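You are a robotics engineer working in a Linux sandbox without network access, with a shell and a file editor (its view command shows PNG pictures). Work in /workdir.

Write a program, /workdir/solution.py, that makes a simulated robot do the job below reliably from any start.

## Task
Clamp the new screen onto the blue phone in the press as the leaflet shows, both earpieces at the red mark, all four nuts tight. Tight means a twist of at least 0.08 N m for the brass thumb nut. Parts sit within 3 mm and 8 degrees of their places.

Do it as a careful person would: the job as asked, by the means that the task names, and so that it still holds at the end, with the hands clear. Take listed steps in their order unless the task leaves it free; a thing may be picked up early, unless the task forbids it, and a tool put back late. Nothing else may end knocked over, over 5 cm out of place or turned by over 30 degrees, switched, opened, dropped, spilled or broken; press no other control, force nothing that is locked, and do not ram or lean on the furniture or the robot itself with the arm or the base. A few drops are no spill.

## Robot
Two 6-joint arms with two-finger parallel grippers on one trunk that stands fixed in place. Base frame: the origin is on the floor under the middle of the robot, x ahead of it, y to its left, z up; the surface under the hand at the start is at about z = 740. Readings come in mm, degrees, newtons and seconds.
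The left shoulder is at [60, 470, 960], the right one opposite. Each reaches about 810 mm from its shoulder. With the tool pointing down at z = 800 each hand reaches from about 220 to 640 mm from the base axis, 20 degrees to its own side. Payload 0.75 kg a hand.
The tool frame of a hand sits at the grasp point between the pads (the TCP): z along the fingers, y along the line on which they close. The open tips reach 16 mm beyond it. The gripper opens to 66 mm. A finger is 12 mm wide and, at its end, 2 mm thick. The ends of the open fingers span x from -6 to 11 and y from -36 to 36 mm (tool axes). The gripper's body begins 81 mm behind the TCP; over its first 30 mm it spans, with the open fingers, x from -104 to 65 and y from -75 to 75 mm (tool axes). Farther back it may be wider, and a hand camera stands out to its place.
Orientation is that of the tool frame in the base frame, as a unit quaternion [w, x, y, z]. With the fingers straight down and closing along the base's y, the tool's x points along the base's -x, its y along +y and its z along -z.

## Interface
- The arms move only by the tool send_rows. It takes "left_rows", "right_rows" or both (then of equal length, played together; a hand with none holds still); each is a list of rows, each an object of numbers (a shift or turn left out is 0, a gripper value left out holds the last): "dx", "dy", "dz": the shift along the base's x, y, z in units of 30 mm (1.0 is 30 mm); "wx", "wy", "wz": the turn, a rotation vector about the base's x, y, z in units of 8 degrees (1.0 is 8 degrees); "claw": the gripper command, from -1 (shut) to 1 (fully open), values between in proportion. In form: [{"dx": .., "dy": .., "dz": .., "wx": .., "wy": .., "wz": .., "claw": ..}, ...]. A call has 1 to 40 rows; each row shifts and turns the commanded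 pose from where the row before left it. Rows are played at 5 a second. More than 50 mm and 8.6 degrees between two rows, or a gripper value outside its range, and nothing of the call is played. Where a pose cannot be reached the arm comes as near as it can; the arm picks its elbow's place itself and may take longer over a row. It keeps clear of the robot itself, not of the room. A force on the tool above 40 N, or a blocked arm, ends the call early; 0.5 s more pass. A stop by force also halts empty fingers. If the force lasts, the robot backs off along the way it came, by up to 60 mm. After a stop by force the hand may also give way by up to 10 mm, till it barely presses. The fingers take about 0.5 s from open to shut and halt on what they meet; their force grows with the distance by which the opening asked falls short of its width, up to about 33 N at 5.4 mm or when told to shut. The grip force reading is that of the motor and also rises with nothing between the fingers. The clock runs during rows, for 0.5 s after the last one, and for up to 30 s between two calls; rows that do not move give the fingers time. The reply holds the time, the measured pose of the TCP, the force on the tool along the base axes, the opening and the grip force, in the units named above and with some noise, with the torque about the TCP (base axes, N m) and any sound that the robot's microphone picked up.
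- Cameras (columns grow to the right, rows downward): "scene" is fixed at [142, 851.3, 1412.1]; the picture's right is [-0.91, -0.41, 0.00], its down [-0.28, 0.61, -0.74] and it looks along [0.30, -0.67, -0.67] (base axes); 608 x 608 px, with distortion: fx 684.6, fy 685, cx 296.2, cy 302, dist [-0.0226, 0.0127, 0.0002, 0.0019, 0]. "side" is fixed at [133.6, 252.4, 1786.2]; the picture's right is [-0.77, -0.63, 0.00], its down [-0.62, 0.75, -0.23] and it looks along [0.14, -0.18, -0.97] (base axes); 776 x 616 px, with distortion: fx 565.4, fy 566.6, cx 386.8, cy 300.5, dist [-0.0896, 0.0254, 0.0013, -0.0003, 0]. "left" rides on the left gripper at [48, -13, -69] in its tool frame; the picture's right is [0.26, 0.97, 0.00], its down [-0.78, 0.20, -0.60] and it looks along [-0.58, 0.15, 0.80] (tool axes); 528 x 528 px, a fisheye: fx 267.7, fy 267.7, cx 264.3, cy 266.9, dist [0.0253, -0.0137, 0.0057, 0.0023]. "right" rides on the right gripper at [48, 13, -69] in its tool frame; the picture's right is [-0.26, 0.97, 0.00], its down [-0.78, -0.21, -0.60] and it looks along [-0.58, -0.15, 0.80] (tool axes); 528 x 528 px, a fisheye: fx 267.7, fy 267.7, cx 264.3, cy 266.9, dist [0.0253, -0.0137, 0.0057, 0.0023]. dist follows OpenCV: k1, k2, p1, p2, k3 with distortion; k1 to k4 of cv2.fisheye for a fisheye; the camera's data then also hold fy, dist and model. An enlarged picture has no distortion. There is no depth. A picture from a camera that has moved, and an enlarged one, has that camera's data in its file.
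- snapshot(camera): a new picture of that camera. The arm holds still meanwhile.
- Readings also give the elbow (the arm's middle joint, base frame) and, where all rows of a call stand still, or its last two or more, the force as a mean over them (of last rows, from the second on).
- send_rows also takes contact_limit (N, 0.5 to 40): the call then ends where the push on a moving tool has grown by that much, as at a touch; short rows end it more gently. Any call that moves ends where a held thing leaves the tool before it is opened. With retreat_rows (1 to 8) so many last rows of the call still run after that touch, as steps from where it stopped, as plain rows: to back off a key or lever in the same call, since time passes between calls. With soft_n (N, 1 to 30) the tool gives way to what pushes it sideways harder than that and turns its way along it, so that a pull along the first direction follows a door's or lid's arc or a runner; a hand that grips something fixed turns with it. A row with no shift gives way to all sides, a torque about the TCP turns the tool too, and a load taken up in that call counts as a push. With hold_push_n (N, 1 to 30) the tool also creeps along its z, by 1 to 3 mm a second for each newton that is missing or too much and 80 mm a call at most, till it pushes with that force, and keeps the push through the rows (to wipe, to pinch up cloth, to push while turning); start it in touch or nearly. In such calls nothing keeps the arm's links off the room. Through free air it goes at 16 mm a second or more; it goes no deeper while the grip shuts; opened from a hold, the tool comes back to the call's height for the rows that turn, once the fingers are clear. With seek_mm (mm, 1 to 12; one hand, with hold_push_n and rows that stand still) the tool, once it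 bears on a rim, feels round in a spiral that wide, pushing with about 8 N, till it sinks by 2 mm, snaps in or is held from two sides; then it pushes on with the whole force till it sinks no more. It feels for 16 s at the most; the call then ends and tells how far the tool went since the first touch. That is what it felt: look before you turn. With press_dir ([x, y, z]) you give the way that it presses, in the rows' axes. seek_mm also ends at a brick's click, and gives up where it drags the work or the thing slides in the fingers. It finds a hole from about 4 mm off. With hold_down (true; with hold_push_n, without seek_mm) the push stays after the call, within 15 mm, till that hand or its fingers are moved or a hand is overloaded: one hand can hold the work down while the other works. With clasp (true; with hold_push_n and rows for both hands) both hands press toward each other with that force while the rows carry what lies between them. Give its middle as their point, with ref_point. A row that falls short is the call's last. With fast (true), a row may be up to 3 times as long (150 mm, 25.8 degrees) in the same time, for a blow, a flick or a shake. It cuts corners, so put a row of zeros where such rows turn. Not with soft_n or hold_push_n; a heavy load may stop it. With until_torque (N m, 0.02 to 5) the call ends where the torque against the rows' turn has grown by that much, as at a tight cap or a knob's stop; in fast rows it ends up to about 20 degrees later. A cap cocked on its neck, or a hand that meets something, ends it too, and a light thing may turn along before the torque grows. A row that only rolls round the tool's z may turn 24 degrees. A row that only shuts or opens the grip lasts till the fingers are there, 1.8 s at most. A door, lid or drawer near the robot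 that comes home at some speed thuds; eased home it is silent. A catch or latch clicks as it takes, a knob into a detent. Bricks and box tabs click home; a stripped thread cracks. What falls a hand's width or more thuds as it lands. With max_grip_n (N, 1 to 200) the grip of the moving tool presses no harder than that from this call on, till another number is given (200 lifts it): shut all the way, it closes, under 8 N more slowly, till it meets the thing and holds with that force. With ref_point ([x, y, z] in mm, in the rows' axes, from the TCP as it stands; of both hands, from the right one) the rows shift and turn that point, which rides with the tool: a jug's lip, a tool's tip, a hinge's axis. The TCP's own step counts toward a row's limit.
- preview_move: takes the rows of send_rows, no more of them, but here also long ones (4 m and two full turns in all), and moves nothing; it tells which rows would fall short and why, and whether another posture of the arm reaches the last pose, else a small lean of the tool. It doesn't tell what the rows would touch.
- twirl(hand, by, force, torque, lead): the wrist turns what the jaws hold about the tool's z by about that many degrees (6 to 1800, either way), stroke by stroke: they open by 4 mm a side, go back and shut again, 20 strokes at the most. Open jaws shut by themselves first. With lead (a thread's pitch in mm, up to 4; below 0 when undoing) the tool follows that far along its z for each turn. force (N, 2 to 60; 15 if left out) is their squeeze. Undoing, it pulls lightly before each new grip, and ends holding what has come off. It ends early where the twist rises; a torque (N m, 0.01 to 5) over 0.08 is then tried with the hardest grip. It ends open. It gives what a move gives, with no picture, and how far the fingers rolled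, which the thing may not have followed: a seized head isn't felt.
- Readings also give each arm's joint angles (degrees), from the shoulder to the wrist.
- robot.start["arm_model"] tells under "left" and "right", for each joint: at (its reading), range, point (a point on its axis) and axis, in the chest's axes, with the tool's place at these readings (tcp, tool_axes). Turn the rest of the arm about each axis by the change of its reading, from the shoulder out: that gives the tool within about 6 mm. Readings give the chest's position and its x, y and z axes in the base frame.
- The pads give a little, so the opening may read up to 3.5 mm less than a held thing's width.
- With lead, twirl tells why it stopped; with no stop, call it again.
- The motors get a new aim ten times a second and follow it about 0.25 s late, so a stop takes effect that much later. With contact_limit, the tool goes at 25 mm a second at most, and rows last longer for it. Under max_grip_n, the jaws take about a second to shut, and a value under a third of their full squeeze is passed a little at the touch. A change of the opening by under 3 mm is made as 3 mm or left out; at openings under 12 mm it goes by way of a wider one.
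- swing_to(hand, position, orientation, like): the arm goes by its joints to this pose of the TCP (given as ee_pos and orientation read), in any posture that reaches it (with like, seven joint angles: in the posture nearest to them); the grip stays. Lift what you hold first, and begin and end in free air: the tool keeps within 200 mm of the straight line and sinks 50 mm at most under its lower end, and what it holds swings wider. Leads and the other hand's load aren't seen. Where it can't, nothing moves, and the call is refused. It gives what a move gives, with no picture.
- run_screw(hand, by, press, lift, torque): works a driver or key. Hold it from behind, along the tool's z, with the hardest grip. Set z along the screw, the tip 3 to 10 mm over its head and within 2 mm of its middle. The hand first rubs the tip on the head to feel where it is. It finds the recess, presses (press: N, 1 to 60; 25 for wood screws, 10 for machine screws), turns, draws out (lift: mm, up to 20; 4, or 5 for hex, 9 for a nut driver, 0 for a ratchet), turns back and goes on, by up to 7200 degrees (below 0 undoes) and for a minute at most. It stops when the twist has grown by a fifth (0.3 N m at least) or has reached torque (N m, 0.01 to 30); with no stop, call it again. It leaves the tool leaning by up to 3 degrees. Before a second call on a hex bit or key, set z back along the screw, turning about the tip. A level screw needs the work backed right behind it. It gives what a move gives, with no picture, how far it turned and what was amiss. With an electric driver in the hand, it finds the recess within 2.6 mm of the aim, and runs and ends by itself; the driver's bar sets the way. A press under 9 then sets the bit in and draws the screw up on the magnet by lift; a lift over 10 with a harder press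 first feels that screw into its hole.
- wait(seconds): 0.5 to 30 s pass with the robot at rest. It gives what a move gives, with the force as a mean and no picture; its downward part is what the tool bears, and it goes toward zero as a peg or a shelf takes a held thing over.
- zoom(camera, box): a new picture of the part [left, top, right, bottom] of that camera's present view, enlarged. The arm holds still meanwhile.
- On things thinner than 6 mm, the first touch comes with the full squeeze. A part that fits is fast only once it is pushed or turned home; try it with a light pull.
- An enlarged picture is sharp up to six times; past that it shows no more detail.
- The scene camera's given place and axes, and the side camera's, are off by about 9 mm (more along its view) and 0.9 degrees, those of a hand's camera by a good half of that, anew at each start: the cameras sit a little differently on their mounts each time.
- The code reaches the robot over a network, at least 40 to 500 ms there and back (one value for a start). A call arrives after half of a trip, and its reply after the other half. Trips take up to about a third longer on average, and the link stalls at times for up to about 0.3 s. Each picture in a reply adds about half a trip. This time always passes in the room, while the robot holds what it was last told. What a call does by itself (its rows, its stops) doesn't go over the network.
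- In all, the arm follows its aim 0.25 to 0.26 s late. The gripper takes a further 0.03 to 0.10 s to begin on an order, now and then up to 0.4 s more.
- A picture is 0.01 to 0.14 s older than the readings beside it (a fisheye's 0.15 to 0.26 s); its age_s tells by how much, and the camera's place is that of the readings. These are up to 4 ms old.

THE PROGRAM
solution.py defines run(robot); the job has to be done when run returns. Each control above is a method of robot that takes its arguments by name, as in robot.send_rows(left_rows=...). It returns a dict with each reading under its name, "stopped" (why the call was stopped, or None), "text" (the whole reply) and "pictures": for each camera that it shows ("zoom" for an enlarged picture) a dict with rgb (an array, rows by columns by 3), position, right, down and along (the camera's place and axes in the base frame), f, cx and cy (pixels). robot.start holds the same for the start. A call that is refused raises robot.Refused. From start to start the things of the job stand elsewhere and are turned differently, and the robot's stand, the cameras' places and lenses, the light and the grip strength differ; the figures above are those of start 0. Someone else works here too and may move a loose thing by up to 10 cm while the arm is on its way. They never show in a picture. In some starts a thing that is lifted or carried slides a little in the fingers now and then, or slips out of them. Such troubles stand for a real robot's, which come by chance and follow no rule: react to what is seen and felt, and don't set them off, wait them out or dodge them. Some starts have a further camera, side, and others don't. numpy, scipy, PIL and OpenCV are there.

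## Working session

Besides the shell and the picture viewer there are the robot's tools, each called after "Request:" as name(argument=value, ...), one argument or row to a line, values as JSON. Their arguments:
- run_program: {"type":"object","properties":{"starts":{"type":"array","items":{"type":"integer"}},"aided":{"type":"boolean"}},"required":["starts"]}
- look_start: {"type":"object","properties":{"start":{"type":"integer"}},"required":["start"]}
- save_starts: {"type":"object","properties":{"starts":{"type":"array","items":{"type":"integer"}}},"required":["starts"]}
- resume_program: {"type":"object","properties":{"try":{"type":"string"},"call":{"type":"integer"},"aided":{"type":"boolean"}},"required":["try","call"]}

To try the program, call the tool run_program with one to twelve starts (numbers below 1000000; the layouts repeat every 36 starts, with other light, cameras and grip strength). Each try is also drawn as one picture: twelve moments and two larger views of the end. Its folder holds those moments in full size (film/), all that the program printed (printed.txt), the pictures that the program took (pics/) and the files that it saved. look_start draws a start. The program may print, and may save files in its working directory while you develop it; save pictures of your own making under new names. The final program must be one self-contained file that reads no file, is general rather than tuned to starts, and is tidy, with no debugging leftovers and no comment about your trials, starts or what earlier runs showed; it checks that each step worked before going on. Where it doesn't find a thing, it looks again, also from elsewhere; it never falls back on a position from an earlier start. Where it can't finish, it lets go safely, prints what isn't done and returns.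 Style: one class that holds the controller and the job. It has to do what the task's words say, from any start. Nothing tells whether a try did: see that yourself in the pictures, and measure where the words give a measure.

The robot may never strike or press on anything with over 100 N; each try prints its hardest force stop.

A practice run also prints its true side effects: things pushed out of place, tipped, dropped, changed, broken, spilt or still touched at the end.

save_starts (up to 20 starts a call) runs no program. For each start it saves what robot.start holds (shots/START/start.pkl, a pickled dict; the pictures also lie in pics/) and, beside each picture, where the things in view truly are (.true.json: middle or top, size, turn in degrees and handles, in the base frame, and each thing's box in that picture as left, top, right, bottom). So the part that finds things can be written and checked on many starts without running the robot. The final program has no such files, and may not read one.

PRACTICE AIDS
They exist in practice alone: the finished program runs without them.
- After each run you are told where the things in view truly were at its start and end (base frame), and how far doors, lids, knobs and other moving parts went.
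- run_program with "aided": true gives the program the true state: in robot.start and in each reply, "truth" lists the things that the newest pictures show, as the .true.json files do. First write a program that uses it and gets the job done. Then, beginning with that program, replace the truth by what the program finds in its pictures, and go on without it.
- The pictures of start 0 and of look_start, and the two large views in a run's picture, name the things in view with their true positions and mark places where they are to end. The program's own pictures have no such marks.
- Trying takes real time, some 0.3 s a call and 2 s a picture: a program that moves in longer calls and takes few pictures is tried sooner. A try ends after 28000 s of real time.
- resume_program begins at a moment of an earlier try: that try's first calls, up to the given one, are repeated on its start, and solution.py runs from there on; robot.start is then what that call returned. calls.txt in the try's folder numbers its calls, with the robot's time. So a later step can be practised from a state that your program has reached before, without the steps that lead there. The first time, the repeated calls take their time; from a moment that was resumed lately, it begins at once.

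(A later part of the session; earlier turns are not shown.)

```bash
cd /workdir && wc -c src/*.py && cat src/a_head.py | head -420
```

```text
30956 src/a_head.py
10513 src/b_control.py
 7320 src/c_look.py
 5525 src/d_find.py
11941 src/e_plan.py
13113 src/f_handle.py
 8229 src/g_job.py
87597 total
"""Clamp a new screen onto a phone in a screen press, with two arms and their hand cameras.

Lengths are in mm and angles in degrees; poses are 4 x 4 matrices in the base frame unless
said otherwise. A part's frame lies in the middle of its underside, the press's in the middle
of its top face, with x toward the red mark.
"""
from collections import Counter
from contextlib import suppress
from functools import cache, partial
from itertools import islice, pairwise, product, takewhile

import cv2
import numpy as np
from scipy.optimize import least_squares
from scipy.spatial import ConvexHull
from scipy.spatial.transform import Rotation


class Trouble(Exception):
    """A step has not worked."""


class Record:
    """A bundle of named values."""

    def __init__(self, **values):
        self.__dict__.update(values)


# ---------------------------------------------------------------------- rigid motions

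def turn(x=0.0, y=0.0, z=0.0):
    """The pose that turns by this rotation vector."""
    pose = np.eye(4)
    pose[:3, :3] = cv2.Rodrigues(np.radians([x, y, z]))[0]
    return pose


def shift(x=0.0, y=0.0, z=0.0):
    pose = np.eye(4)
    pose[:3, 3] = x, y, z
    return pose


def inv(pose):
    back = np.eye(4)
    back[:3, :3] = pose[:3, :3].T
    back[:3, 3] = -pose[:3, :3].T @ pose[:3, 3]
    return back


def carry(pose, points):
    return np.asarray(points, float) @ pose[:3, :3].T + pose[:3, 3]


def twist(pose):
    """Shift and rotation vector of a pose."""
    return np.r_[pose[:3, 3], Rotation.from_matrix(pose[:3, :3]).as_rotvec(degrees=True)]


def untwist(vector):
    return shift(*vector[:3]) @ turn(*vector[3:])


def gap(start, end):
    """Shift and turn along the base axes that take one pose to another."""
    return np.r_[end[:3, 3] - start[:3, 3], twist(end @ inv(start))[3:]]


def unit(vector):
    return vector / np.maximum(np.linalg.norm(vector, axis=-1, keepdims=True), 1e-9)


def heading(pose):
    return np.degrees(np.arctan2(pose[1, 0], pose[0, 0]))


def tilt(pose):
    return np.degrees(np.arccos(np.clip(pose[2, 2], -1, 1)))


def level(x, y, z, yaw=0.0):
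    return shift(x, y, z) @ turn(z=yaw)


def rotation(pose):
    return shift(*-pose[:3, 3]) @ pose


def apart(a, b):
    """Distance between two poses, seen from above."""
    return np.hypot(*(a[:2, 3] - b[:2, 3]))


def wrap(angle, period=360):
    return (angle + period / 2) % period - period / 2


# ---------------------------------------------------------------------- shapes

# Tints weigh the four channels of a balanced image: red, green, blue and brass.
BRIGHT = np.array([1.0, 1, 1, 0]) / 3
DARK = -BRIGHT
STEEL = BRIGHT.copy()
RED = np.array([1.0, -1, 0, 0])
GREEN = np.array([-0.5, 1, -0.5, 0])
BLUE = np.array([-1.0, 0, 1, 0])
WARM = -BLUE
YELLOW = np.array([0.5, 0.5, -1, 0])
SILVER = 0.6 * BRIGHT + BLUE
BRASS = np.array([0.0, 0, 0, 1])


def rect(hx, hy, radius=0.0, at=(0, 0)):
    if not radius:
        return np.array([(hx, hy), (-hx, hy), (-hx, -hy), (hx, -hy)], float) + at
    arc = np.radians(np.linspace(0, 90, 6))
    return np.vstack([corner + radius * np.c_[np.cos(arc + k * np.pi / 2), np.sin(arc + k * np.pi / 2)]
                      for k, corner in enumerate(rect(hx - radius, hy - radius))]) + at


def box(x0, x1, y0, y1):
    return rect((x1 - x0) / 2, (y1 - y0) / 2, at=((x0 + x1) / 2, (y0 + y1) / 2))


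def disc(radius, at=(0, 0), count=20):
    arc = np.arange(count) * 2 * np.pi / count
    return radius * np.c_[np.cos(arc), np.sin(arc)] + at


def layers(*rings):
    return np.vstack([np.c_[ring, np.full(len(ring), z)] for ring, z in rings])


def prism(ring, bottom, top):
    return layers((ring, bottom), (ring, top))


def solid(points, tint=None, weight=1.0, floor=-1e9, step=2.0, opaque=True, glossy=False):
    """A convex body. It stands out by its tint, or by darkness too if glossy; its outline counts above floor."""
    hull = ConvexHull(points)
    edges = [(*np.delete(face, k), f, g) for f, face in enumerate(hull.simplices)
             for k, g in enumerate(hull.neighbors[f]) if f < g]
    return Record(points=points, middle=points.mean(0), faces=hull.equations, edges=np.array(edges),
                  planes=np.unique(hull.equations.round(6), axis=0),
                  tint=tint, weight=weight, floor=floor, step=step, opaque=opaque, glossy=glossy)


def mark(ring, z, tint, weight=1.0, step=2.0):
    """A patch of colour or the mouth of a hole."""
    return solid(prism(ring, z, z + 0.02), tint, weight, step=step, opaque=False)


def silhouette(body, eye):
    """Points on a body's outline as seen from eye, with the directions along it and out of it."""
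    front = body.faces[:, :3] @ eye + body.faces[:, 3] > 0
    edges = body.edges[front[body.edges[:, 2]] != front[body.edges[:, 3]]]
    a, b = body.points[edges[:, 0]], body.points[edges[:, 1]]
    ends = np.cumsum(np.linalg.norm(b - a, axis=1))
    run = np.arange(body.step / 2, ends[-1] if len(ends) else 0, body.step)
    k = np.searchsorted(ends, run)
    along = unit(b - a)[k]
    points = b[k] - along * (ends[k] - run)[:, None]
    out = unit(np.cross(along, points - eye))
    out *= np.sign(((points - body.middle) * out).sum(1))[:, None]
    keep = points[:, 2] > body.floor
    return points[keep], along[keep], out[keep]


def pierced(body, eye, points, reach=1.0):
    """Which sight lines from eye to the points meet the body."""
    start = body.planes[:, :3] @ eye + body.planes[:, 3]
    rate = (points - eye) @ body.planes[:, :3].T
    share = -start / np.where(np.abs(rate) < 1e-9, 1e-9, rate)
    enter = np.where(rate < 0, share, 0).max(1)
    leave = np.where(rate >= 0, share, reach).min(1)
    return enter < np.minimum(leave, reach)


def outline(shape, pose, others=()):
    """The visible outline of a shape at a pose in the camera's frame, among other shapes."""
    eye = inv(pose)[:3, 3]
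    parts = [(k, *silhouette(body, eye)) for k, body in enumerate(shape) if body.tint is not None]
    owner = np.concatenate([np.full(len(part[1]), part[0]) for part in parts])
    points, along, out = (np.vstack([part[i] for part in parts]) for i in (1, 2, 3))
    hidden = np.zeros(len(points), bool)
    for k, body in enumerate(shape):
        if body.opaque:
            hit = pierced(body, eye, points + 0.05 * out, 0.998)
            alike = np.array([other.tint is body.tint for other in shape])[owner] & (owner != k)
            for side in (0.05, 1.0) if alike.any() else ():
                hit |= alike & pierced(body, eye, points + side * out, 9.0)
            hidden |= hit & (owner != k)
    for other, where in others:
        across = inv(where) @ pose
        for body, side in product(other, (-1.0, 1.5)):
            if body.opaque:
                hidden |= pierced(body, carry(across, eye), carry(across, points + side * out), 0.995)
    owner = owner[~hidden]
    tints = np.array([np.zeros(4) if body.tint is None else body.tint for body in shape])
    return Record(points=points[~hidden], along=along[~hidden], out=out[~hidden], tint=tints[owner],
                  weight=np.array([body.weight for body in shape])[owner],
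                  glossy=np.array([body.glossy for body in shape])[owner])


# ---------------------------------------------------------------------- pictures

SPANS = 9, 6, 4, 3, 2, 1.2, 0.8, 0.6


def project(pic, points):
    """Pixels of points in the camera's frame, for a fisheye picture or an enlarged one."""
    x, y, z = np.moveaxis(points, -1, 0)
    if pic.get('model') == 'fisheye':
        radius = np.hypot(x, y)
        angle = np.arctan2(radius, z)
        gain = angle * np.polyval(np.r_[pic['dist'][::-1], 1], angle * angle) / np.maximum(radius, 1e-9)
    else:
        gain = 1 / np.maximum(z, 1e-3)
    return np.stack([pic['cx'] + pic['f'] * gain * x, pic['cy'] + pic.get('fy', pic['f']) * gain * y], -1) - 0.5


def in_picture(pic, pixels, margin=4):
    rows, columns = pic['rgb'].shape[:2]
    inside = ((pixels > margin) & (pixels < [columns - 1 - margin, rows - 1 - margin])).all(-1)
    if pic.get('model') == 'fisheye':
        inside &= np.hypot(pixels[..., 0] - pic['cx'], pixels[..., 1] - pic['cy']) < 1.1 * pic['f'] - margin
    return inside


def sample(image, pixels):
    pixels = np.clip(pixels, -9, 9999).astype(np.float32)
    return cv2.remap(image, pixels[..., 0], pixels[..., 1], cv2.INTER_LINEAR, borderMode=cv2.BORDER_REPLICATE)


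def colour_cast(pic):
    """The tint that a camera gives the grey table."""
    colours = pic['rgb'][20:200, 100:430].reshape(-1, 3).astype(float)
    bright = colours.mean(1)
    grey = (bright > 0.8 * np.percentile(bright, 60)) & (np.ptp(colours, axis=1) < 0.22 * bright) & (bright < 235)
    cast = np.median(colours[grey], 0) if grey.sum() > 100 else np.ones(3)
    return cast / cast.mean()


def balance(pic, cast):
    """Add the picture's image, in which the table is about 1 in every colour; brass is yellow or glints."""
    image = cv2.GaussianBlur(pic['rgb'].astype(np.float32), (0, 0), 0.7) / np.float32(cast)
    image /= max(np.percentile(image[::4, ::4].mean(2), 75), 60)
    pic['image'] = np.dstack([image, np.maximum(image @ np.float32(YELLOW[:3]), image.mean(2) - 0.85)])
    return pic


def find_edges(pic, rim, pose, span):
    """For each point of an outline, the nearest edge of the right tint within span."""
    def pixels(points):
        return project(pic, carry(pose, points))

    centre = pixels(rim.points)
    slope = np.stack([pixels(rim.points + 0.01 * axis) - centre for axis in np.eye(3)], -1) / 0.01
    tangent = unit(np.einsum('nij,nj->ni', slope, rim.along))
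    normal = tangent[:, ::-1] * [1, -1]
    lever = np.einsum('ni,nij->nj', normal, slope)
    scale = (lever * rim.out).sum(1)
    normal, lever, scale = normal * np.sign(scale)[:, None], lever * np.sign(scale)[:, None], np.abs(scale)
    reach = np.clip(span * scale, 2.0, 45.0)[:, None]
    run = np.arange(-np.ceil(reach.max()) - 2, np.ceil(reach.max()) + 2.1, 0.5)
    line = centre[:, None] + normal[:, None] * run[:, None]
    profile = sum(sample(pic['image'], line + side * tangent[:, None]) for side in (-1, 0, 1)) / 3
    change = np.pad(profile[:, :-4] - profile[:, 4:], ((0, 0), (2, 2), (0, 0)))
    fall = np.maximum(np.einsum('nsc,nc->ns', change, rim.tint), 0.7 * rim.glossy[:, None] * (change @ DARK))
    peak = (fall >= np.roll(fall, 1, 1)) & (fall > np.roll(fall, -1, 1)) & in_picture(pic, line)
    merit = fall * peak * (1 - 0.7 * (run / reach) ** 2) * (np.abs(run) <= reach)
    n, k = np.arange(len(merit)), np.clip(merit.argmax(1), 3, len(run) - 4)
    before, top, after = fall[n, k - 1], fall[n, k], fall[n, k + 1]
    miss = run[k] + 0.25 * np.clip((before - after) / np.minimum(before - 2 * top + after, -1e-6), -1, 1)
    seen = in_picture(pic, centre)
    strength = np.clip((merit[n, k] - 0.02) / 0.08, 0, 1) * seen
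    return miss, np.c_[lever, np.radians(np.cross(rim.points, lever))], scale, strength, seen


def fit(pics, shape, guess, spread, others=(), spans=SPANS[3:]):
    """Fit a shape's outline to pictures from one place; poses are in the camera's frame.

    spread is how far the guess may be off, along and about the shape's axes.
    """
    prior = np.diag(1 / np.square(spread, dtype=float))
    pose = guess
    for span in spans:
        rim = outline(shape, pose, others)
        if len(rim.points) < 8:
            return Record(pose=guess, info=prior, hits=0.0, share=0.0)
        miss, rows, scale, strength, seen = map(
            np.concatenate, zip(*(find_edges(pic, rim, pose, span) for pic in pics)))
        base = strength * np.tile(rim.weight, len(pics)) / (0.25 + (0.25 * scale) ** 2)
        away, step = twist(inv(guess) @ pose), np.zeros(6)
        for width in (1.0, 0.7, 0.5, 0.35, 0.35):
            weight = base / (1 + ((miss - rows @ step) / np.maximum(width * span * scale, 0.5)) ** 2) ** 2
            info = (rows.T * weight) @ rows + prior
            step = np.linalg.solve(info, (rows.T * weight) @ miss - prior @ away)
        pose = pose @ untwist(step)
    hits = (strength * (np.abs(miss - rows @ step) < np.maximum(0.9, 0.5 * scale))).sum()
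    return Record(pose=pose, info=info, hits=hits / len(pics), share=hits / max(seen.sum(), 1))


def top_view(pic, camera, points):
    """The picture's colours at a grid of points in the base frame; blank where it does not show them."""
    pixels = project(pic, carry(inv(camera), points))
    return sample(pic['image'], pixels) * in_picture(pic, pixels)[..., None]


def coloured(image, colour):
    """Where an image lies within a colour's ranges of hue, saturation and value."""
    hsv = cv2.cvtColor(image[..., :3].copy(), cv2.COLOR_RGB2HSV)
    hsv[..., 0] = (hsv[..., 0] + 60) % 360 - 60
    return cv2.inRange(hsv, *np.array(colour, float).T) > 0


def level_grid(middle, height, reach, step):
    run = np.arange(-reach, reach, step)
    return np.stack(np.broadcast_arrays(middle[0] + run[:, None], middle[1] + run, height), -1)


def shadow(shape, pose, eye, grid):
    """The cells of a level grid that a shape hides from an eye."""
    cells = np.zeros(grid.shape[:2], np.uint8)
    for body in shape:
        rays = carry(pose, body.points) - eye
        points = (eye + rays * (grid[0, 0, 2] - eye[2]) / rays[:, 2:] - grid[0, 0]) / (grid[1, 0, 0] - grid[0, 0, 0])
        cv2.fillConvexPoly(cells, cv2.convexHull(np.int32(np.rint(points[:, 1::-1]))), 1)
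    return cells


def match(pic, camera, kind, point, others):
    """For each way that a small part can lie, its poses near a point that best cover a patch of its colour."""
    grid, eye = level_grid(point, point[2], 45, 0.5), camera[:3, 3]
    patch = np.float32(coloured(top_view(pic, camera, grid), kind.colour))
    for other in others:
        patch *= 1 - shadow(other.kind.shape, other.pose, eye, grid)
    for rest in kind.rests:
        found = []
        for yaw in range(0, 360, 15 if kind.symmetry or abs(rest[2, 2]) < 0.9 else 360):
            inside = shadow(kind.whole, level(*point, yaw) @ rest, eye, grid)
            around = cv2.dilate(inside, np.ones((9, 9))) - inside
            score = cv2.filter2D(patch, -1, inside / inside.sum() - around / around.sum())
            cell = np.unravel_index(score.argmax(), score.shape)
            found.append(Record(score=score[cell], pose=level(*grid[cell], yaw) @ rest, rest=rest))
        yield from sorted(found, key=lambda guess: -guess.score)[:3]


def search(pic, camera, kind, rest, step):
    """Poses at the height rest where outline and colours of a kind of thing show, the best first."""
    grid = level_grid(camera[:2, 3], rest + kind.height, 290, step)
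    image, rim = top_view(pic, camera, grid), outline(kind.shape, shift(z=5000) @ DOWN)
    keep = np.flatnonzero(np.abs(rim.points[:, 2] - kind.height) < 1.5)
    keep = keep[::max(1, len(keep) // 50)]
    radius = np.linalg.norm(rim.points[keep, :2], axis=1).max()
    margin = int(radius / step) + 2

    @cache
    def edges(tint, way):
        grey = image @ np.float32(tint)
        slope = np.dstack([cv2.Sobel(grey, -1, 0, 1), cv2.Sobel(grey, -1, 1, 0)]) / 4
        fall = -slope @ np.float32([np.cos(way * np.pi / 8), np.sin(way * np.pi / 8)])
        strength = np.clip((fall - 0.02) / 0.1, 0, 1) * (fall > 0.88 * np.linalg.norm(slope, axis=2))
        return np.pad(cv2.dilate(strength, np.ones((3, 3))), margin)

    def mean_at(maps, points, yaw):
        cells = np.rint(points[:, :2] @ turn(z=-yaw)[:2, :2] / step).astype(int) + margin
        return sum(part[i:i + len(grid), j:j + len(grid)] for part, (i, j) in zip(maps, cells)) / len(cells)

    patches = [(np.pad(np.float32(coloured(image, colour)), margin), points) for colour, points in kind.patches]
    yaws = np.arange(0, max(kind.symmetry, 1), np.degrees(1.5 * step / radius))
    best, best_yaw = np.zeros((2, *grid.shape[:2]), np.float32)
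    for yaw in yaws:
        ways = np.rint((np.degrees(np.arctan2(rim.out[keep, 1], rim.out[keep, 0])) + yaw) / 22.5) % 16
        score = mean_at(map(edges, map(tuple, rim.tint[keep]), ways), rim.points[keep], yaw)
        for patch, points in patches:
            score *= np.minimum(1, 1.4 * mean_at([patch] * len(points), points, yaw))
        best_yaw[score > best], best = yaw, np.maximum(best, score)
    best, found = cv2.GaussianBlur(best, (0, 0), 0.8), []
    while best.max() > 0.4 and len(found) < kind.count + 2:
        i, j = np.unravel_index(best.argmax(), best.shape)
        found.append((best[i, j], level(*grid[i, j, :2], rest, best_yaw[i, j])))
        cv2.circle(best, (int(j), int(i)), int(20 / step), 0, -1)
    return found


# ---------------------------------------------------------------------- the robot

SIDE = {'left': -1, 'right': 1}
SHOULDER = {'left': np.array([60, 470, 960.0]), 'right': np.array([60, -470, 960.0])}
MOUNT = {'left': shift(47.8, -12.7, -69.05) @ turn(-31.12, -23.97, 72.44),
         'right': shift(47.8, 12.7, -69.05) @ turn(-25.67, -33.37, 100.83)}
BEAM_FRONT, BEAM_TOP = 174.0, 852.0
UPPER_ARM, FOREARM, HAND = np.array([59.55, 0, 300]), 300.0, 199.8
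LOWEST = np.array([-120, -60, 27, -120, 12, -171.0])
HIGHEST = np.array([120, 70, 170, 120, 122, 171.0])
FRICTION = np.array([0.24, 0.2, 0.15, 0.2, 0.2, 0.25])
GIVE = np.array([0.69, 0.3, 0.28, 1.2, 1.2, 0]) * 180 / np.pi / 1000
JOINT_SETS = sorted(map(np.array, list(product((False, True), repeat=6))[1:]), key=lambda free: free @ [5, 4, 6, 1, 1, 1])
POSTURE = np.array([1, 1, 0.5, 1.5, 1, 0.5])
DOWN = turn(y=180)
SIGHT = unit(np.array([-0.1, 0, 1]))
TIP = 16.0
TIPS = shift(3.25, 0, TIP)
WIDEST = 66.0
STROKE, BIG_STEP, SMALL_STEP = 160.0, 15, 4


def chain(side, joints):
    """The tool's pose at these joint angles, and its rates of shift and turn for each joint."""
    sign, shoulder = SIDE[side], SHOULDER[side]
    waist = turn(z=sign * joints[0])[:3, :3]
    upper = waist @ turn(y=joints[1])[:3, :3]
    fore = upper @ turn(y=joints[2])[:3, :3]
    rolled = fore @ turn(z=sign * joints[3])[:3, :3]
    pose = np.eye(4)
    pose[:3, :3] = rolled @ (turn(y=joints[4]) @ turn(z=sign * joints[5]))[:3, :3]
    elbow = shoulder + upper @ UPPER_ARM
    wrist = elbow + FOREARM * fore[:, 2]
```

```bash
cd /workdir && cat src/a_head.py | tail -n +421; cat src/b_control.py
```

```text
    pose[:3, 3] = wrist + HAND * pose[:3, 2]
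    axes = np.array([sign * waist[:, 2], waist[:, 1], waist[:, 1], sign * fore[:, 2], rolled[:, 1],
                     sign * pose[:3, 2]])
    levers = pose[:3, 3] - [shoulder, shoulder, elbow, wrist, wrist, wrist]
    return pose, np.vstack([np.radians(np.cross(axes, levers)).T, axes.T])


def joints_for(side, pose):
    """Joint angles for a pose of the tool; an elbow angle of 0 says that it is out of reach."""
    wrist = pose[:3, 3] - HAND * pose[:3, 2] - SHOULDER[side]
    upper, span = np.linalg.norm(UPPER_ARM), np.linalg.norm(wrist)
    if span > upper + FOREARM - 0.01:
        return np.zeros(6)
    crank = np.arctan2(UPPER_ARM[0], UPPER_ARM[2])
    waist, shoulder, elbow = np.degrees([
        np.arctan2(wrist[1], wrist[0]),
        np.arccos(wrist[2] / span) - np.arccos((upper ** 2 + span ** 2 - FOREARM ** 2) / (2 * upper * span)) - crank,
        np.pi - np.arccos((upper ** 2 + FOREARM ** 2 - span ** 2) / (2 * upper * FOREARM)) + crank])
    rest = inv(turn(z=waist) @ turn(y=shoulder + elbow)) @ pose
    swivel, pitch, roll = np.degrees([np.arctan2(rest[1, 2], rest[0, 2]), np.arccos(np.clip(rest[2, 2], -1, 1)),
                                      np.arctan2(rest[2, 1], -rest[2, 0])])
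    return np.array([SIDE[side] * waist, shoulder, elbow, SIDE[side] * swivel, pitch, SIDE[side] * roll])


def pointing(direction, yaw=0.0):
    """The tool's orientation when it leans from straight down, turned by yaw, to this direction."""
    axis = np.cross([0, 0, -1], unit(direction))
    return turn(*unit(axis) * np.degrees(np.arccos(-unit(direction)[2]))) @ turn(z=yaw) @ DOWN


def grip_at(x, y, z, yaw=0.0, lean=0.0, bank=0.0):
    """The tool's pose that has the point between its fingertips at x, y, z."""
    return level(x, y, z, yaw) @ turn(x=bank) @ turn(y=lean) @ DOWN @ inv(TIPS)


def finger(opening, sign):
    """A finger's cross sections in the tool's frame."""
    return [(box(x0, x1, inner + opening / 2, outer + opening / 2) * [1, sign], z)
            for x0, x1, inner, outer, z in ((-2, 8.5, 0, 2, TIP), (-29, 31, 4, 28, -48), (-31, 31, 5, 29, -64))]


@cache
def hand_points(opening):
    """Points all over the lower side of the fingers, the gripper's body and the camera."""
    points = []
    for sign in (-1, 1):
        for (a, za), (b, zb) in pairwise(finger(opening, sign)):
            for share in np.linspace(0, 1, int((za - zb) / 3) + 2):
                ring, part = a + share * (b - a), np.linspace(0, 1, 10, endpoint=False)[:, None, None]
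                ring = (ring + part * (np.roll(ring, 1, 0) - ring)).reshape(-1, 2)
                points.append(layers((ring, za + share * (zb - za))))
    for x0, x1, width, z in ((-37, 37, 76, -73), (37, 68, 25, -66), (-104, -37, 28, -90)):
        points.append(layers((np.array(list(product(np.linspace(x0, x1, 12), np.linspace(-width, width, 21)))), z)))
    return np.vstack(points)


# ---------------------------------------------------------------------- the job's things

TABLE = 740.0
PRESS_TOP = TABLE + 13.7
RAIL_TOP = TABLE + 12.5
CORNERS = [(1, -1), (1, 1), (-1, -1), (-1, 1)]
PEG, PEG_TOP = np.array([70, 37.5]), 13.5
POST, POST_TOP = np.array([30, 44.0]), 51.6
THREAD_START, THREAD_END, PITCH = 48.0, 42.0, 1.0
TEETH, TIGHT = 36, 0.08
FLAT = rect(61.5, 29, 8.3)
GYRATION = 80.0


def flat(thickness, tint, *marks):
    return [solid(prism(FLAT, 0, thickness), tint, floor=thickness - 0.5), *marks]


def kind(name, count, height, width, symmetry, shape, patches, rest=TABLE):
    """A sort of thing: the jaws span its width, its symmetry is the turn that leaves it the same,
    and its patches are colours, each with points on its top that have it."""
    return Record(**locals(), points=np.vstack([body.points for body in shape]), rests=[])


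def resting(kind, orientation):
    """The pose in which a thing that is turned so lies on a level top, about the origin."""
    points = carry(orientation, kind.points)
    return shift(*-points[:, :2].mean(0), -points[:, 2].min()) @ orientation


def may_tumble(kind, colour, whole, orientations):
    """Give a small part the shape by which it is known any way up, and the other ways in which it can lie."""
    kind.colour, kind.whole = colour, whole
    kind.points = np.vstack([body.points for body in whole])
    kind.rests = [np.eye(4), *(resting(kind, orientation) for orientation in orientations)]


def tumbled(kind, pose):
    return bool(kind.rests) and tilt(pose) > 30


def shape_at(kind, pose):
    return kind.whole if tumbled(kind, pose) else kind.shape


BLACK = (-60, 300), (0, 0.5), (0.05, 0.62)
GREY = (-60, 300), (0, 0.22), (0.6, 9)
LIGHT = (-60, 300), (0, 1), (0.45, 9)
SCARLET = (-20, 13), (0.4, 1), (0.4, 9)
ORANGE = (12, 40), (0.5, 1), (0.4, 9)
GOLD = (36, 70), (0.25, 1), (0.4, 9)
BRONZE = (30, 70), (0.28, 1), (0.2, 9)
GRASS = (100, 170), (0.25, 1), (0.4, 9)
NAVY = (195, 240), (0.12, 1), (0.3, 9)
BARE = (-60, 300), (0, 0.07), (0.55, 1.35)
BORDER, MIDDLE = rect(59.5, 27, 6.3)[::2], disc(1, count=8) * [36, 18]

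PRESS = kind('press', 1, 0, 6, 360, [
    solid(layers((rect(87, 67, 4), 0), (rect(88, 68, 5), -1), (rect(88, 68, 5), -12)), DARK, floor=-2, step=3),
    mark(rect(6, 12, 2, (78, 0)), 0.2, RED),
    *(solid(layers((rect(3, 3, at=PEG * c), PEG_TOP), (rect(4, 4, at=PEG * c), PEG_TOP - 1)), STEEL, 0.5, step=1)
      for c in CORNERS),
    *(solid(layers((disc(2, POST * c), POST_TOP), (disc(3, POST * c), POST_TOP - 1), (disc(3, POST * c), 0)),
            STEEL, 0.5, floor=32, step=1) for c in CORNERS)],
    [(BLACK, np.vstack([rect(78, 58), rect(10, 58)])), (SCARLET, rect(1, 5, at=(78, 0)))], PRESS_TOP)
STOP_BLOCKS = [prism(ring, 0, 24) for ring in (rect(7.9, 7.9), box(0, 21.9, -0.9, 7.9), box(-0.9, 7.9, 0, 21.9))]
STOP = kind('corner stop', 4, 24, 30, 360, [
    *(solid(block, WARM, floor=5, step=1) for block in STOP_BLOCKS),
    mark(rect(4.35, 4.35), 24, BLUE, 0.5, step=1)],
    [(ORANGE, np.array([(12, 3.5), (18, 3.5), (3.5, 12), (3.5, 18)]))])
BAR = kind('clamp bar', 2, 10, 20, 180, [
    solid(prism(rect(56, 10, 3), 0, 10), RED, floor=3),
    *(mark(disc(3.75, (end, 0)), 10, -RED, step=1) for end in (-44, 44))],
    [(SCARLET, np.vstack([rect(32, 5), rect(10, 5)]))])
NUT = kind('thumb nut', 4, 14, 23.5, 0, [
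    solid(prism(disc(11.7, count=36), 0, 14), BRASS, floor=4, step=1),
    mark(disc(3.1), 14, DARK, step=0.7)],
    [(LIGHT, disc(8, count=8))])
may_tumble(STOP, ((12, 40), (0.45, 1), (0.2, 9)),
           [*(solid(block, WARM, step=1) for block in STOP_BLOCKS),
            *(mark(rect(4.35, 4.35), z, BLUE, 0.5, step=1) for z in (-0.02, 24))],
           [turn(y=90) @ turn(z=-face) for face in (0, 45, 153.4, 180)])
may_tumble(NUT, BRONZE,
           [solid(prism(disc(11.7, count=36), 4, 14), BRASS, step=1), solid(prism(disc(6.6), 0, 4), BRASS, step=1),
            *(mark(disc(3.1), z, DARK, step=0.5) for z in (-0.02, 14))],
           [turn(y=angle) for angle in (38, 90, 180)])
GREEN_PAD = kind('green pad', 1, 3, 58, 180, flat(3, GREEN), [(GRASS, MIDDLE)], RAIL_TOP)
PHONE = kind('phone', 1, 8, 58, 360, flat(8, BLUE, mark(box(8, 18, -21, 21), 7.6, RED, 0.2)),
             [(NAVY, BORDER), (GREY, rect(15, 15, at=(-20, 0)))], RAIL_TOP)
BEZEL = kind('bezel', 1, 2, 58, 180, flat(2, BRIGHT, mark(rect(52, 24, 2), 2, DARK, 0.3)), [(GREY, BORDER)], RAIL_TOP)
SCREEN = kind('screen', 1, 3, 58, 360, flat(3, BRIGHT, mark(box(-50.7, 43, -26, 26), 3, DARK, 0.5),
                                            mark(rect(1.7, 9, 1.5, (54, 0)), 3, DARK, 0.5, step=1)),
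              [(BLACK, MIDDLE), (GREY, rect(56, 18))], RAIL_TOP)
YELLOW_PAD = kind('yellow pad', 1, 6, 58, 180, flat(6, YELLOW), [(GOLD, MIDDLE)], RAIL_TOP)
PLATE = kind('pressure plate', 1, 10, 58, 180,
             [solid(layers((rect(60.8, 28.3, 7.6), 10), (FLAT, 9.3), (FLAT, 0)), SILVER, floor=9, glossy=True)],
             [(GREY, MIDDLE)], RAIL_TOP)
FLATS = [GREEN_PAD, PHONE, BEZEL, SCREEN, YELLOW_PAD, PLATE]
PARTS = [STOP, BAR, NUT, GREEN_PAD, YELLOW_PAD, PHONE, SCREEN, BEZEL, PLATE]
TRAY = kind('tray', 6, 0, 0, 180, [solid(prism(rect(80, 42), -12.5, -8)),
                                   *(solid(prism(rect(8, 42, at=(x, 0)), -8, 0)) for x in (-52, 52))], [], RAIL_TOP)
CELL = 5.0
GRID = np.stack(np.broadcast_arrays(np.arange(0, 800, CELL)[:, None], np.arange(-600, 600, CELL), TABLE), -1)


def footprint(kind, pose, margin=0.0):
    """The cells of the table's grid that a thing covers, with a margin round it."""
    points = carry(pose, kind.points)[:, None, :2] + disc(margin, count=8)
    cells = (points.reshape(-1, 2) - GRID[0, 0, :2])[:, ::-1] / CELL
    return cv2.fillConvexPoly(np.zeros(GRID.shape[:2], np.uint8), cv2.convexHull(np.int32(16 * cells)), 1, shift=4) > 0


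def covered(things, margin=0.0):
    return np.any([footprint(thing.kind, thing.pose, margin) for thing in things], axis=0)


def places(kind):
    """Where things of a kind are let go, in the press's frame; each place is a list of equally good poses."""
    if kind is STOP:
        return [[level(*PEG * corner, 0, yaw)] for corner, yaw in zip(CORNERS, (90, 180, 0, -90))]
    below = list(takewhile(lambda other: other is not kind, [*FLATS, BAR]))
    height = THREAD_START if kind is NUT else max(3, sum(other.height for other in below) - (len(below) > 1))
    spots = POST * CORNERS if kind is NUT else [(POST[0], 0), (-POST[0], 0)] if kind is BAR else [(0, 0)]
    return [[level(*spot, height, yaw) for yaw in range(90 * (kind is BAR), 360, kind.symmetry or 60)] for spot in spots]


def grips(kind):
    """The ways to hold a kind of thing: the tool's pose in its frame, its lean, the tips' height and a cost.

    The press is held by a post, a nut on the tool's axis, and a flat part
    best where the fingers pass between the posts.
    """
    found = []
    for lean in range(-42, 43, 7):
        if kind is PRESS:
            ways = [(*post, 3, yaw) for post, yaw in product(POST * CORNERS, range(0, 360, 45))]
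        elif kind is STOP:
            ways = [(3.5, 7, 7, 0), (3.5, 7, 7, 180), (7, 3.5, 7, 90), (7, 3.5, 7, 270)]
        elif kind is NUT:
            ways = [(*spot, 3, 30 * k) for k, spot in enumerate(disc(-TIPS[0, 3], count=12))]
        elif kind is BAR:
            ways = product([0], [0], [2], (0, 180))
        else:
            x, y, z = carry(places(kind)[0][0] @ grip_at(0, 0, 1, 0, lean), hand_points(WIDEST)).T
            low, deep = x[(z < POST_TOP) & (np.abs(np.abs(y) - POST[1]) < 4)], max(kind.height - 9.5, -6.5)
            ways = [(x * np.cos(np.radians(yaw)), 0, z, yaw) for x, z, yaw in
                    product((-28, -14, 0, 14, 28, -(low.min() + low.max()) / 2), {deep, max(deep, 0)}, (0, 180))]
        for (x, y, z, yaw), bank in product(ways, (0, -10, 10) if kind is BAR else [0]):
            lift = 5 * abs(np.sin(np.radians(lean))) + 0.2 * abs(bank)
            found.append(Record(pose=grip_at(x, y, z + lift, yaw, lean, bank), laid=grip_at(x, y, z + lift, yaw, lean),
                                lean=np.hypot(lean, bank), tips=z, point=np.array([x, y, 0]), style=(z, yaw, lean, bank),
                                cost=abs(lean) + 3 * abs(bank) + 0.4 * abs(x) + 3 * max(0, z - kind.height + 8.5)))
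    return found


def turning_grips(kind, pose):
    """Ways to hold a tumbled part, with the jaws level and square to its axis.

    Each has a rest: how the part can be laid, nearest to upright, by leaning the tool otherwise.
    """
    along = np.degrees(np.arctan2(pose[1, 2], pose[0, 2]))
    for yaw, lean in product(along + np.arange(0, 360, 30 if tilt(pose) > 160 else 180), range(-49, 50, 7)):
        turned = turn(z=-yaw) @ rotation(pose)
        points, tipped = carry(turned, kind.points), np.degrees(np.arctan2(turned[0, 2], turned[2, 2]))
        x, y, _ = (points.min(0) + points.max(0)) / 2
        tool = inv(turned) @ grip_at(x - lean / 20, y, points[:, 2].min() + 5.5, 0, lean)
        tip = next(tip for tip in (0, 90, -90, 180) if abs(wrap(lean - tipped + tip)) < 52)
        cost = max(abs(lean), abs(wrap(lean - tipped + tip))) + abs(tip)
        yield Record(pose=tool, laid=tool, tips=0, style=(round(yaw, -1), lean), cost=cost,
                     rest=resting(kind, turn(y=tip - tipped) @ turned))


def tow(pose, hitch, pull):
    """The poses that the press slides through when it is pulled at a point."""
    path, count = [pose], int(np.linalg.norm(pull) / 8) + 1
    for _ in range(count):
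        arm, step = path[-1][:3, :3] @ hitch, np.r_[pull, 0] / count
        swing = np.degrees((arm[0] * step[1] - arm[1] * step[0]) / (arm @ arm + GYRATION ** 2))
        path.append(level(*path[-1][:3, 3] + arm + step, heading(path[-1]) + swing) @ shift(*-hitch))
    return path


for part in PRESS, *PARTS:
    part.grips = grips(part)


class ScreenJob:
    """Controls the two arms and does the job."""

    def __init__(self, robot):
        self.robot = robot
        self.now = robot.start
        self.hands = [Record(side=side, aim=None, slack=np.zeros(6), friction=FRICTION.copy(), offsets=np.zeros(6),
                             mount=MOUNT[side], lens=None, cast=None, held=None, hold=None, origin=None)
                      for side in SIDE]
        self.things = []
        self.trays = []
        self.bare = np.zeros(GRID.shape[:2], bool)
        self.press = Record(kind=PRESS, pose=level(0, 0, PRESS_TOP))
        self.stands = []
        self.sightings = []
        self.failures = Counter()

    # ------------------------------------------------------------------ moving

    def joints(self, hand):
        """The true joint angles, from the readings of the joints and of the tool."""
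        coarse = np.array(self.now[hand.side + '_joint angles'])[[0, 1, 3, 4, 5, 6]]
        read = shift(*self.now[hand.side + '_ee_pos'])
        read[:3, :3] = Rotation.from_quat(np.roll(self.now[hand.side + '_orientation'], -1)).as_matrix()
        pose, rates = chain(hand.side, coarse)
        finer = np.linalg.lstsq(np.vstack([rates, 1.2 * np.eye(6)]), np.r_[gap(pose, read), np.zeros(6)], rcond=None)
        return coarse + finer[0] + hand.offsets

    def tool(self, hand):
        return chain(hand.side, self.joints(hand))[0]

    def opening(self, hand):
        return self.now[hand.side + '_width']

    def reaches(self, hand, pose, spare=0.0):
        """Whether a pose lies within the joints' ranges and keeps the hand off the robot's cross beam."""
        joints = joints_for(hand.side, pose) - hand.offsets
        if (joints < LOWEST + spare).any() or (joints > HIGHEST - spare / 4).any():
            return False
        if pose[0, 3] > BEAM_FRONT + 160:
            return True
        x, _, z = carry(chain(hand.side, joints)[0], hand_points(WIDEST)).T
        return not ((x < BEAM_FRONT + spare) & (z < BEAM_TOP + spare)).any()

    @staticmethod
    def aim_for(hand, joints, ways=0.0, urge=0.0):
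        """The aim that carries the arm at these joint angles, and moves each joint its way against friction."""
        upper, fore = np.sin(np.radians([joints[1] + 11, joints[1] + joints[2]]))
        sag = np.array([0, -0.62 * (upper + fore), -0.55 * fore, 0, 0, 0])
        return joints - hand.offsets + sag + hand.slack + (hand.friction + 0.55 * np.abs(sag) + urge) * ways

    def sync(self, hand):
        """Tell the arm its aim outright, in free air: rows only shift it, and it drifts under load."""
        aim = self.aim_for(hand, self.joints(hand)) if hand.aim is None else hand.aim
        pose = chain(hand.side, aim)[0]
        try:
            self.now = self.robot.swing_to(
                hand=hand.side, position=pose[:3, 3].tolist(), like=np.insert(aim, 2, 0).tolist(),
                orientation=np.roll(Rotation.from_matrix(pose[:3, :3]).as_quat(), 1).tolist())
        except self.robot.Refused:
            pass
        hand.aim = aim

    def play(self, hand, rows, **options):
        for first in range(0, len(rows), 40):
            self.now = self.robot.send_rows(**{hand.side + '_rows': rows[first:first + 40]}, **options)
            if self.now['stopped']:
                hand.aim = self.joints(hand) - hand.offsets
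                raise Trouble(f"the {hand.side} arm was stopped: {self.now['stopped']}")

    def rows_to(self, hand, aim, speed):
        """Rows that take the wrist straight to a new aim."""
        start, end = chain(hand.side, hand.aim)[0], chain(hand.side, aim)[0]
        swing = np.degrees(np.arccos(min(1, start[:3, 2] @ end[:3, 2])))
        count = 1 + int(max(np.linalg.norm(end[:3, 3] - start[:3, 3]) / speed, swing / 8))
        while True:
            poses = [start]
            for share in np.arange(1, count) / count:
                axis = unit(start[:3, 2] + share * (end[:3, 2] - start[:3, 2]))
                wrist = (1 - share) * carry(start, [0, 0, -HAND]) + share * carry(end, [0, 0, -HAND])
                joints = joints_for(hand.side, shift(*wrist + HAND * axis) @ pointing(axis))
                joints[5] = hand.aim[5] + share * (aim[5] - hand.aim[5])
                poses.append(chain(hand.side, joints)[0])
            steps = np.array([gap(a, b) for a, b in zip(poses, poses[1:] + [end])])
            excess = max(np.linalg.norm(steps[:, :3], axis=1).max() / 48, np.linalg.norm(steps[:, 3:], axis=1).max() / 8.4)
            if excess <= 1:
                break
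            count = max(count + 1, int(count * excess))
            if count > 200:
                raise Trouble(f'the {hand.side} arm finds no smooth way')
        hand.aim = aim
        return [dict(zip(('dx', 'dy', 'dz', 'wx', 'wy', 'wz'), (step / [30, 30, 30, 8, 8, 8]).tolist()))
                for step in steps]

    def drive(self, hand, waypoints, speed, free=True, still=0, urge=0.0):
        """Move through joint angles. A joint that is not free keeps its aim, so that friction holds it."""
        rows, last = [], self.joints(hand)
        for joints in waypoints:
            for stage in (joints,) if rows else (last, joints):
                aim = self.aim_for(hand, stage, np.clip((joints - last) / 0.03, -1, 1), urge)
                rows += self.rows_to(hand, np.where(free, aim, hand.aim), speed)
            last = joints
        self.play(hand, rows + [{}] * still)

    def go(self, hand, *poses, speed=25, still=0, touching=False):
        """Move through poses; from a move in free air, learn how far each joint falls short."""
        if not all(self.reaches(hand, pose, -4) for pose in poses):
            raise Trouble(f'the {hand.side} arm does not reach')
        waypoints = [self.joints(hand)] + [joints_for(hand.side, pose) for pose in poses]
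        self.drive(hand, waypoints[1:], speed, still=still)
        if not touching:
            step = waypoints[-1] - waypoints[-2]
            short = (np.abs(step) > 0.8) * np.clip(waypoints[-1] - self.joints(hand), -0.7, 0.7)
            hand.slack += 0.2 * short
            hand.friction += 0.1 * short * np.sign(step)

    def rates(self, hand, point):
        """How fast each joint shifts and turns the frame point on the tool."""
        pose, rates = chain(hand.side, self.joints(hand))
        rates[:3] += np.radians(np.cross(rates[3:].T, pose[:3, :3] @ point[:3, 3])).T
        return rates

    def settle(self, hand, goal, point, across=1.0, up=1.5, yaw=0.8, lean=1.2, tries=12):
        """Bring the frame point on the tool within these limits of goal, by as few joints as will do."""
        limits, urge = np.array([across, across, up, lean, lean, yaw]), np.zeros(6)
        for _ in range(tries):
            joints, rates = self.joints(hand), self.rates(hand, point) / limits[:, None]
            miss = gap(self.tool(hand) @ point, goal) / limits
            if np.abs(miss).max() < 1:
                return
            for free in JOINT_SETS:
                step = np.zeros(6)
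                step[free] = np.linalg.lstsq(rates[:, free], miss, rcond=None)[0]
                if np.abs(miss - rates @ step).max() < 0.7:
                    break
            self.drive(hand, [joints + step], 10, free, urge=urge)
            stuck = (self.joints(hand) - joints) * np.sign(step) < 0.4 * np.abs(step)
            urge = np.where(free, (urge + 0.1) * stuck, urge)

    def ease(self, hand, point, *steps, speed=3):
        """Shift the aim of the frame point on the tool step by step, with shoulder and wrist alone.

        The arm is soft, so that what a step cannot go becomes a light push.
        """
        rates, rows = self.rates(hand, point), []
        for step in steps:
            change = np.zeros(6)
            change[[1, 3, 4, 5]] = np.linalg.solve(rates[np.ix_([0, 1, 2, 5], [1, 3, 4, 5])], np.r_[step, 0])
            rows += self.rows_to(hand, hand.aim + change, speed)
        self.play(hand, rows)

    def lower(self, hand, point, depth):
        """Go straight down from rest, with shoulder and wrist alone."""
        step = np.zeros(6)
        step[[1, 3, 4]] = np.linalg.solve(self.rates(hand, point)[:3, [1, 3, 4]], [0, 0, -depth])
        self.drive(hand, [self.joints(hand) + step], 3, np.abs(step) > 0.15)

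    def roll(self, hand, angle, still=0, **options):
        """Turn the tool about its own axis, clockwise as seen from above; return the twist against it."""
        count, axis = int(abs(angle) / 23) + 1, chain(hand.side, hand.aim)[0][:3, 2]
        hand.aim = hand.aim + [0, 0, 0, 0, 0, SIDE[hand.side] * angle]
        row = dict(zip(('wx', 'wy', 'wz'), (axis * angle / count / 8).tolist()))
        self.play(hand, [row] * count + [{}] * still, **options)
        return -np.sign(angle) * axis @ self.now[hand.side + '_moment']

    def relax(self, hand):
        """Stop pushing."""
        self.drive(hand, [self.joints(hand)], 25)

    def travel(self, hand, pose, still=0):
        """Go up, across above everything on the table, and down to a pose."""
        def raised(low):
            return shift(z=max(0, height - low[2, 3])) @ low

        self.sync(hand)
        here = self.tool(hand)
        height = PRESS_TOP + POST_TOP + TIP + 22
        if hand.held:
            height += 15 + 60 * np.sin(np.radians(max(tilt(here @ DOWN), tilt(pose @ DOWN))))
        route = [self.within_reach(hand, raised(here)), self.within_reach(hand, raised(pose)), pose]
        self.go(hand, *route, speed=25 if hand.held else 40, still=still)

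    def within_reach(self, hand, pose):
        """The pose, leaned away from the shoulder about the TCP as far as the arm needs."""
        out = unit((pose[:3, 3] - SHOULDER[hand.side]) * [1, 1, 0])
        for lean in range(0, 61, 2):
            leaned = pose.copy()
            leaned[:3, :3] = turn(*lean * np.cross(out, [0, 0, 1]))[:3, :3] @ pose[:3, :3]
            if self.reaches(hand, leaned):
                return leaned
        return pose

    def park(self, hand):
        home = shift(280, -400 * SIDE[hand.side], 960) @ DOWN
        if apart(self.tool(hand), home) > 30:
            self.travel(hand, home)

    def call_on(self, hand):
        """Get the other hand out of the way."""
        self.park(self.hands[hand is self.hands[0]])

    def set_jaws(self, hand, opening):
        self.play(hand, [{'claw': min(1.0, 2 * opening / WIDEST - 1)}] * 2)

    def shut_jaws(self, hand, force):
        self.play(hand, [{'claw': -1.0}] * 3, max_grip_n=force)
```

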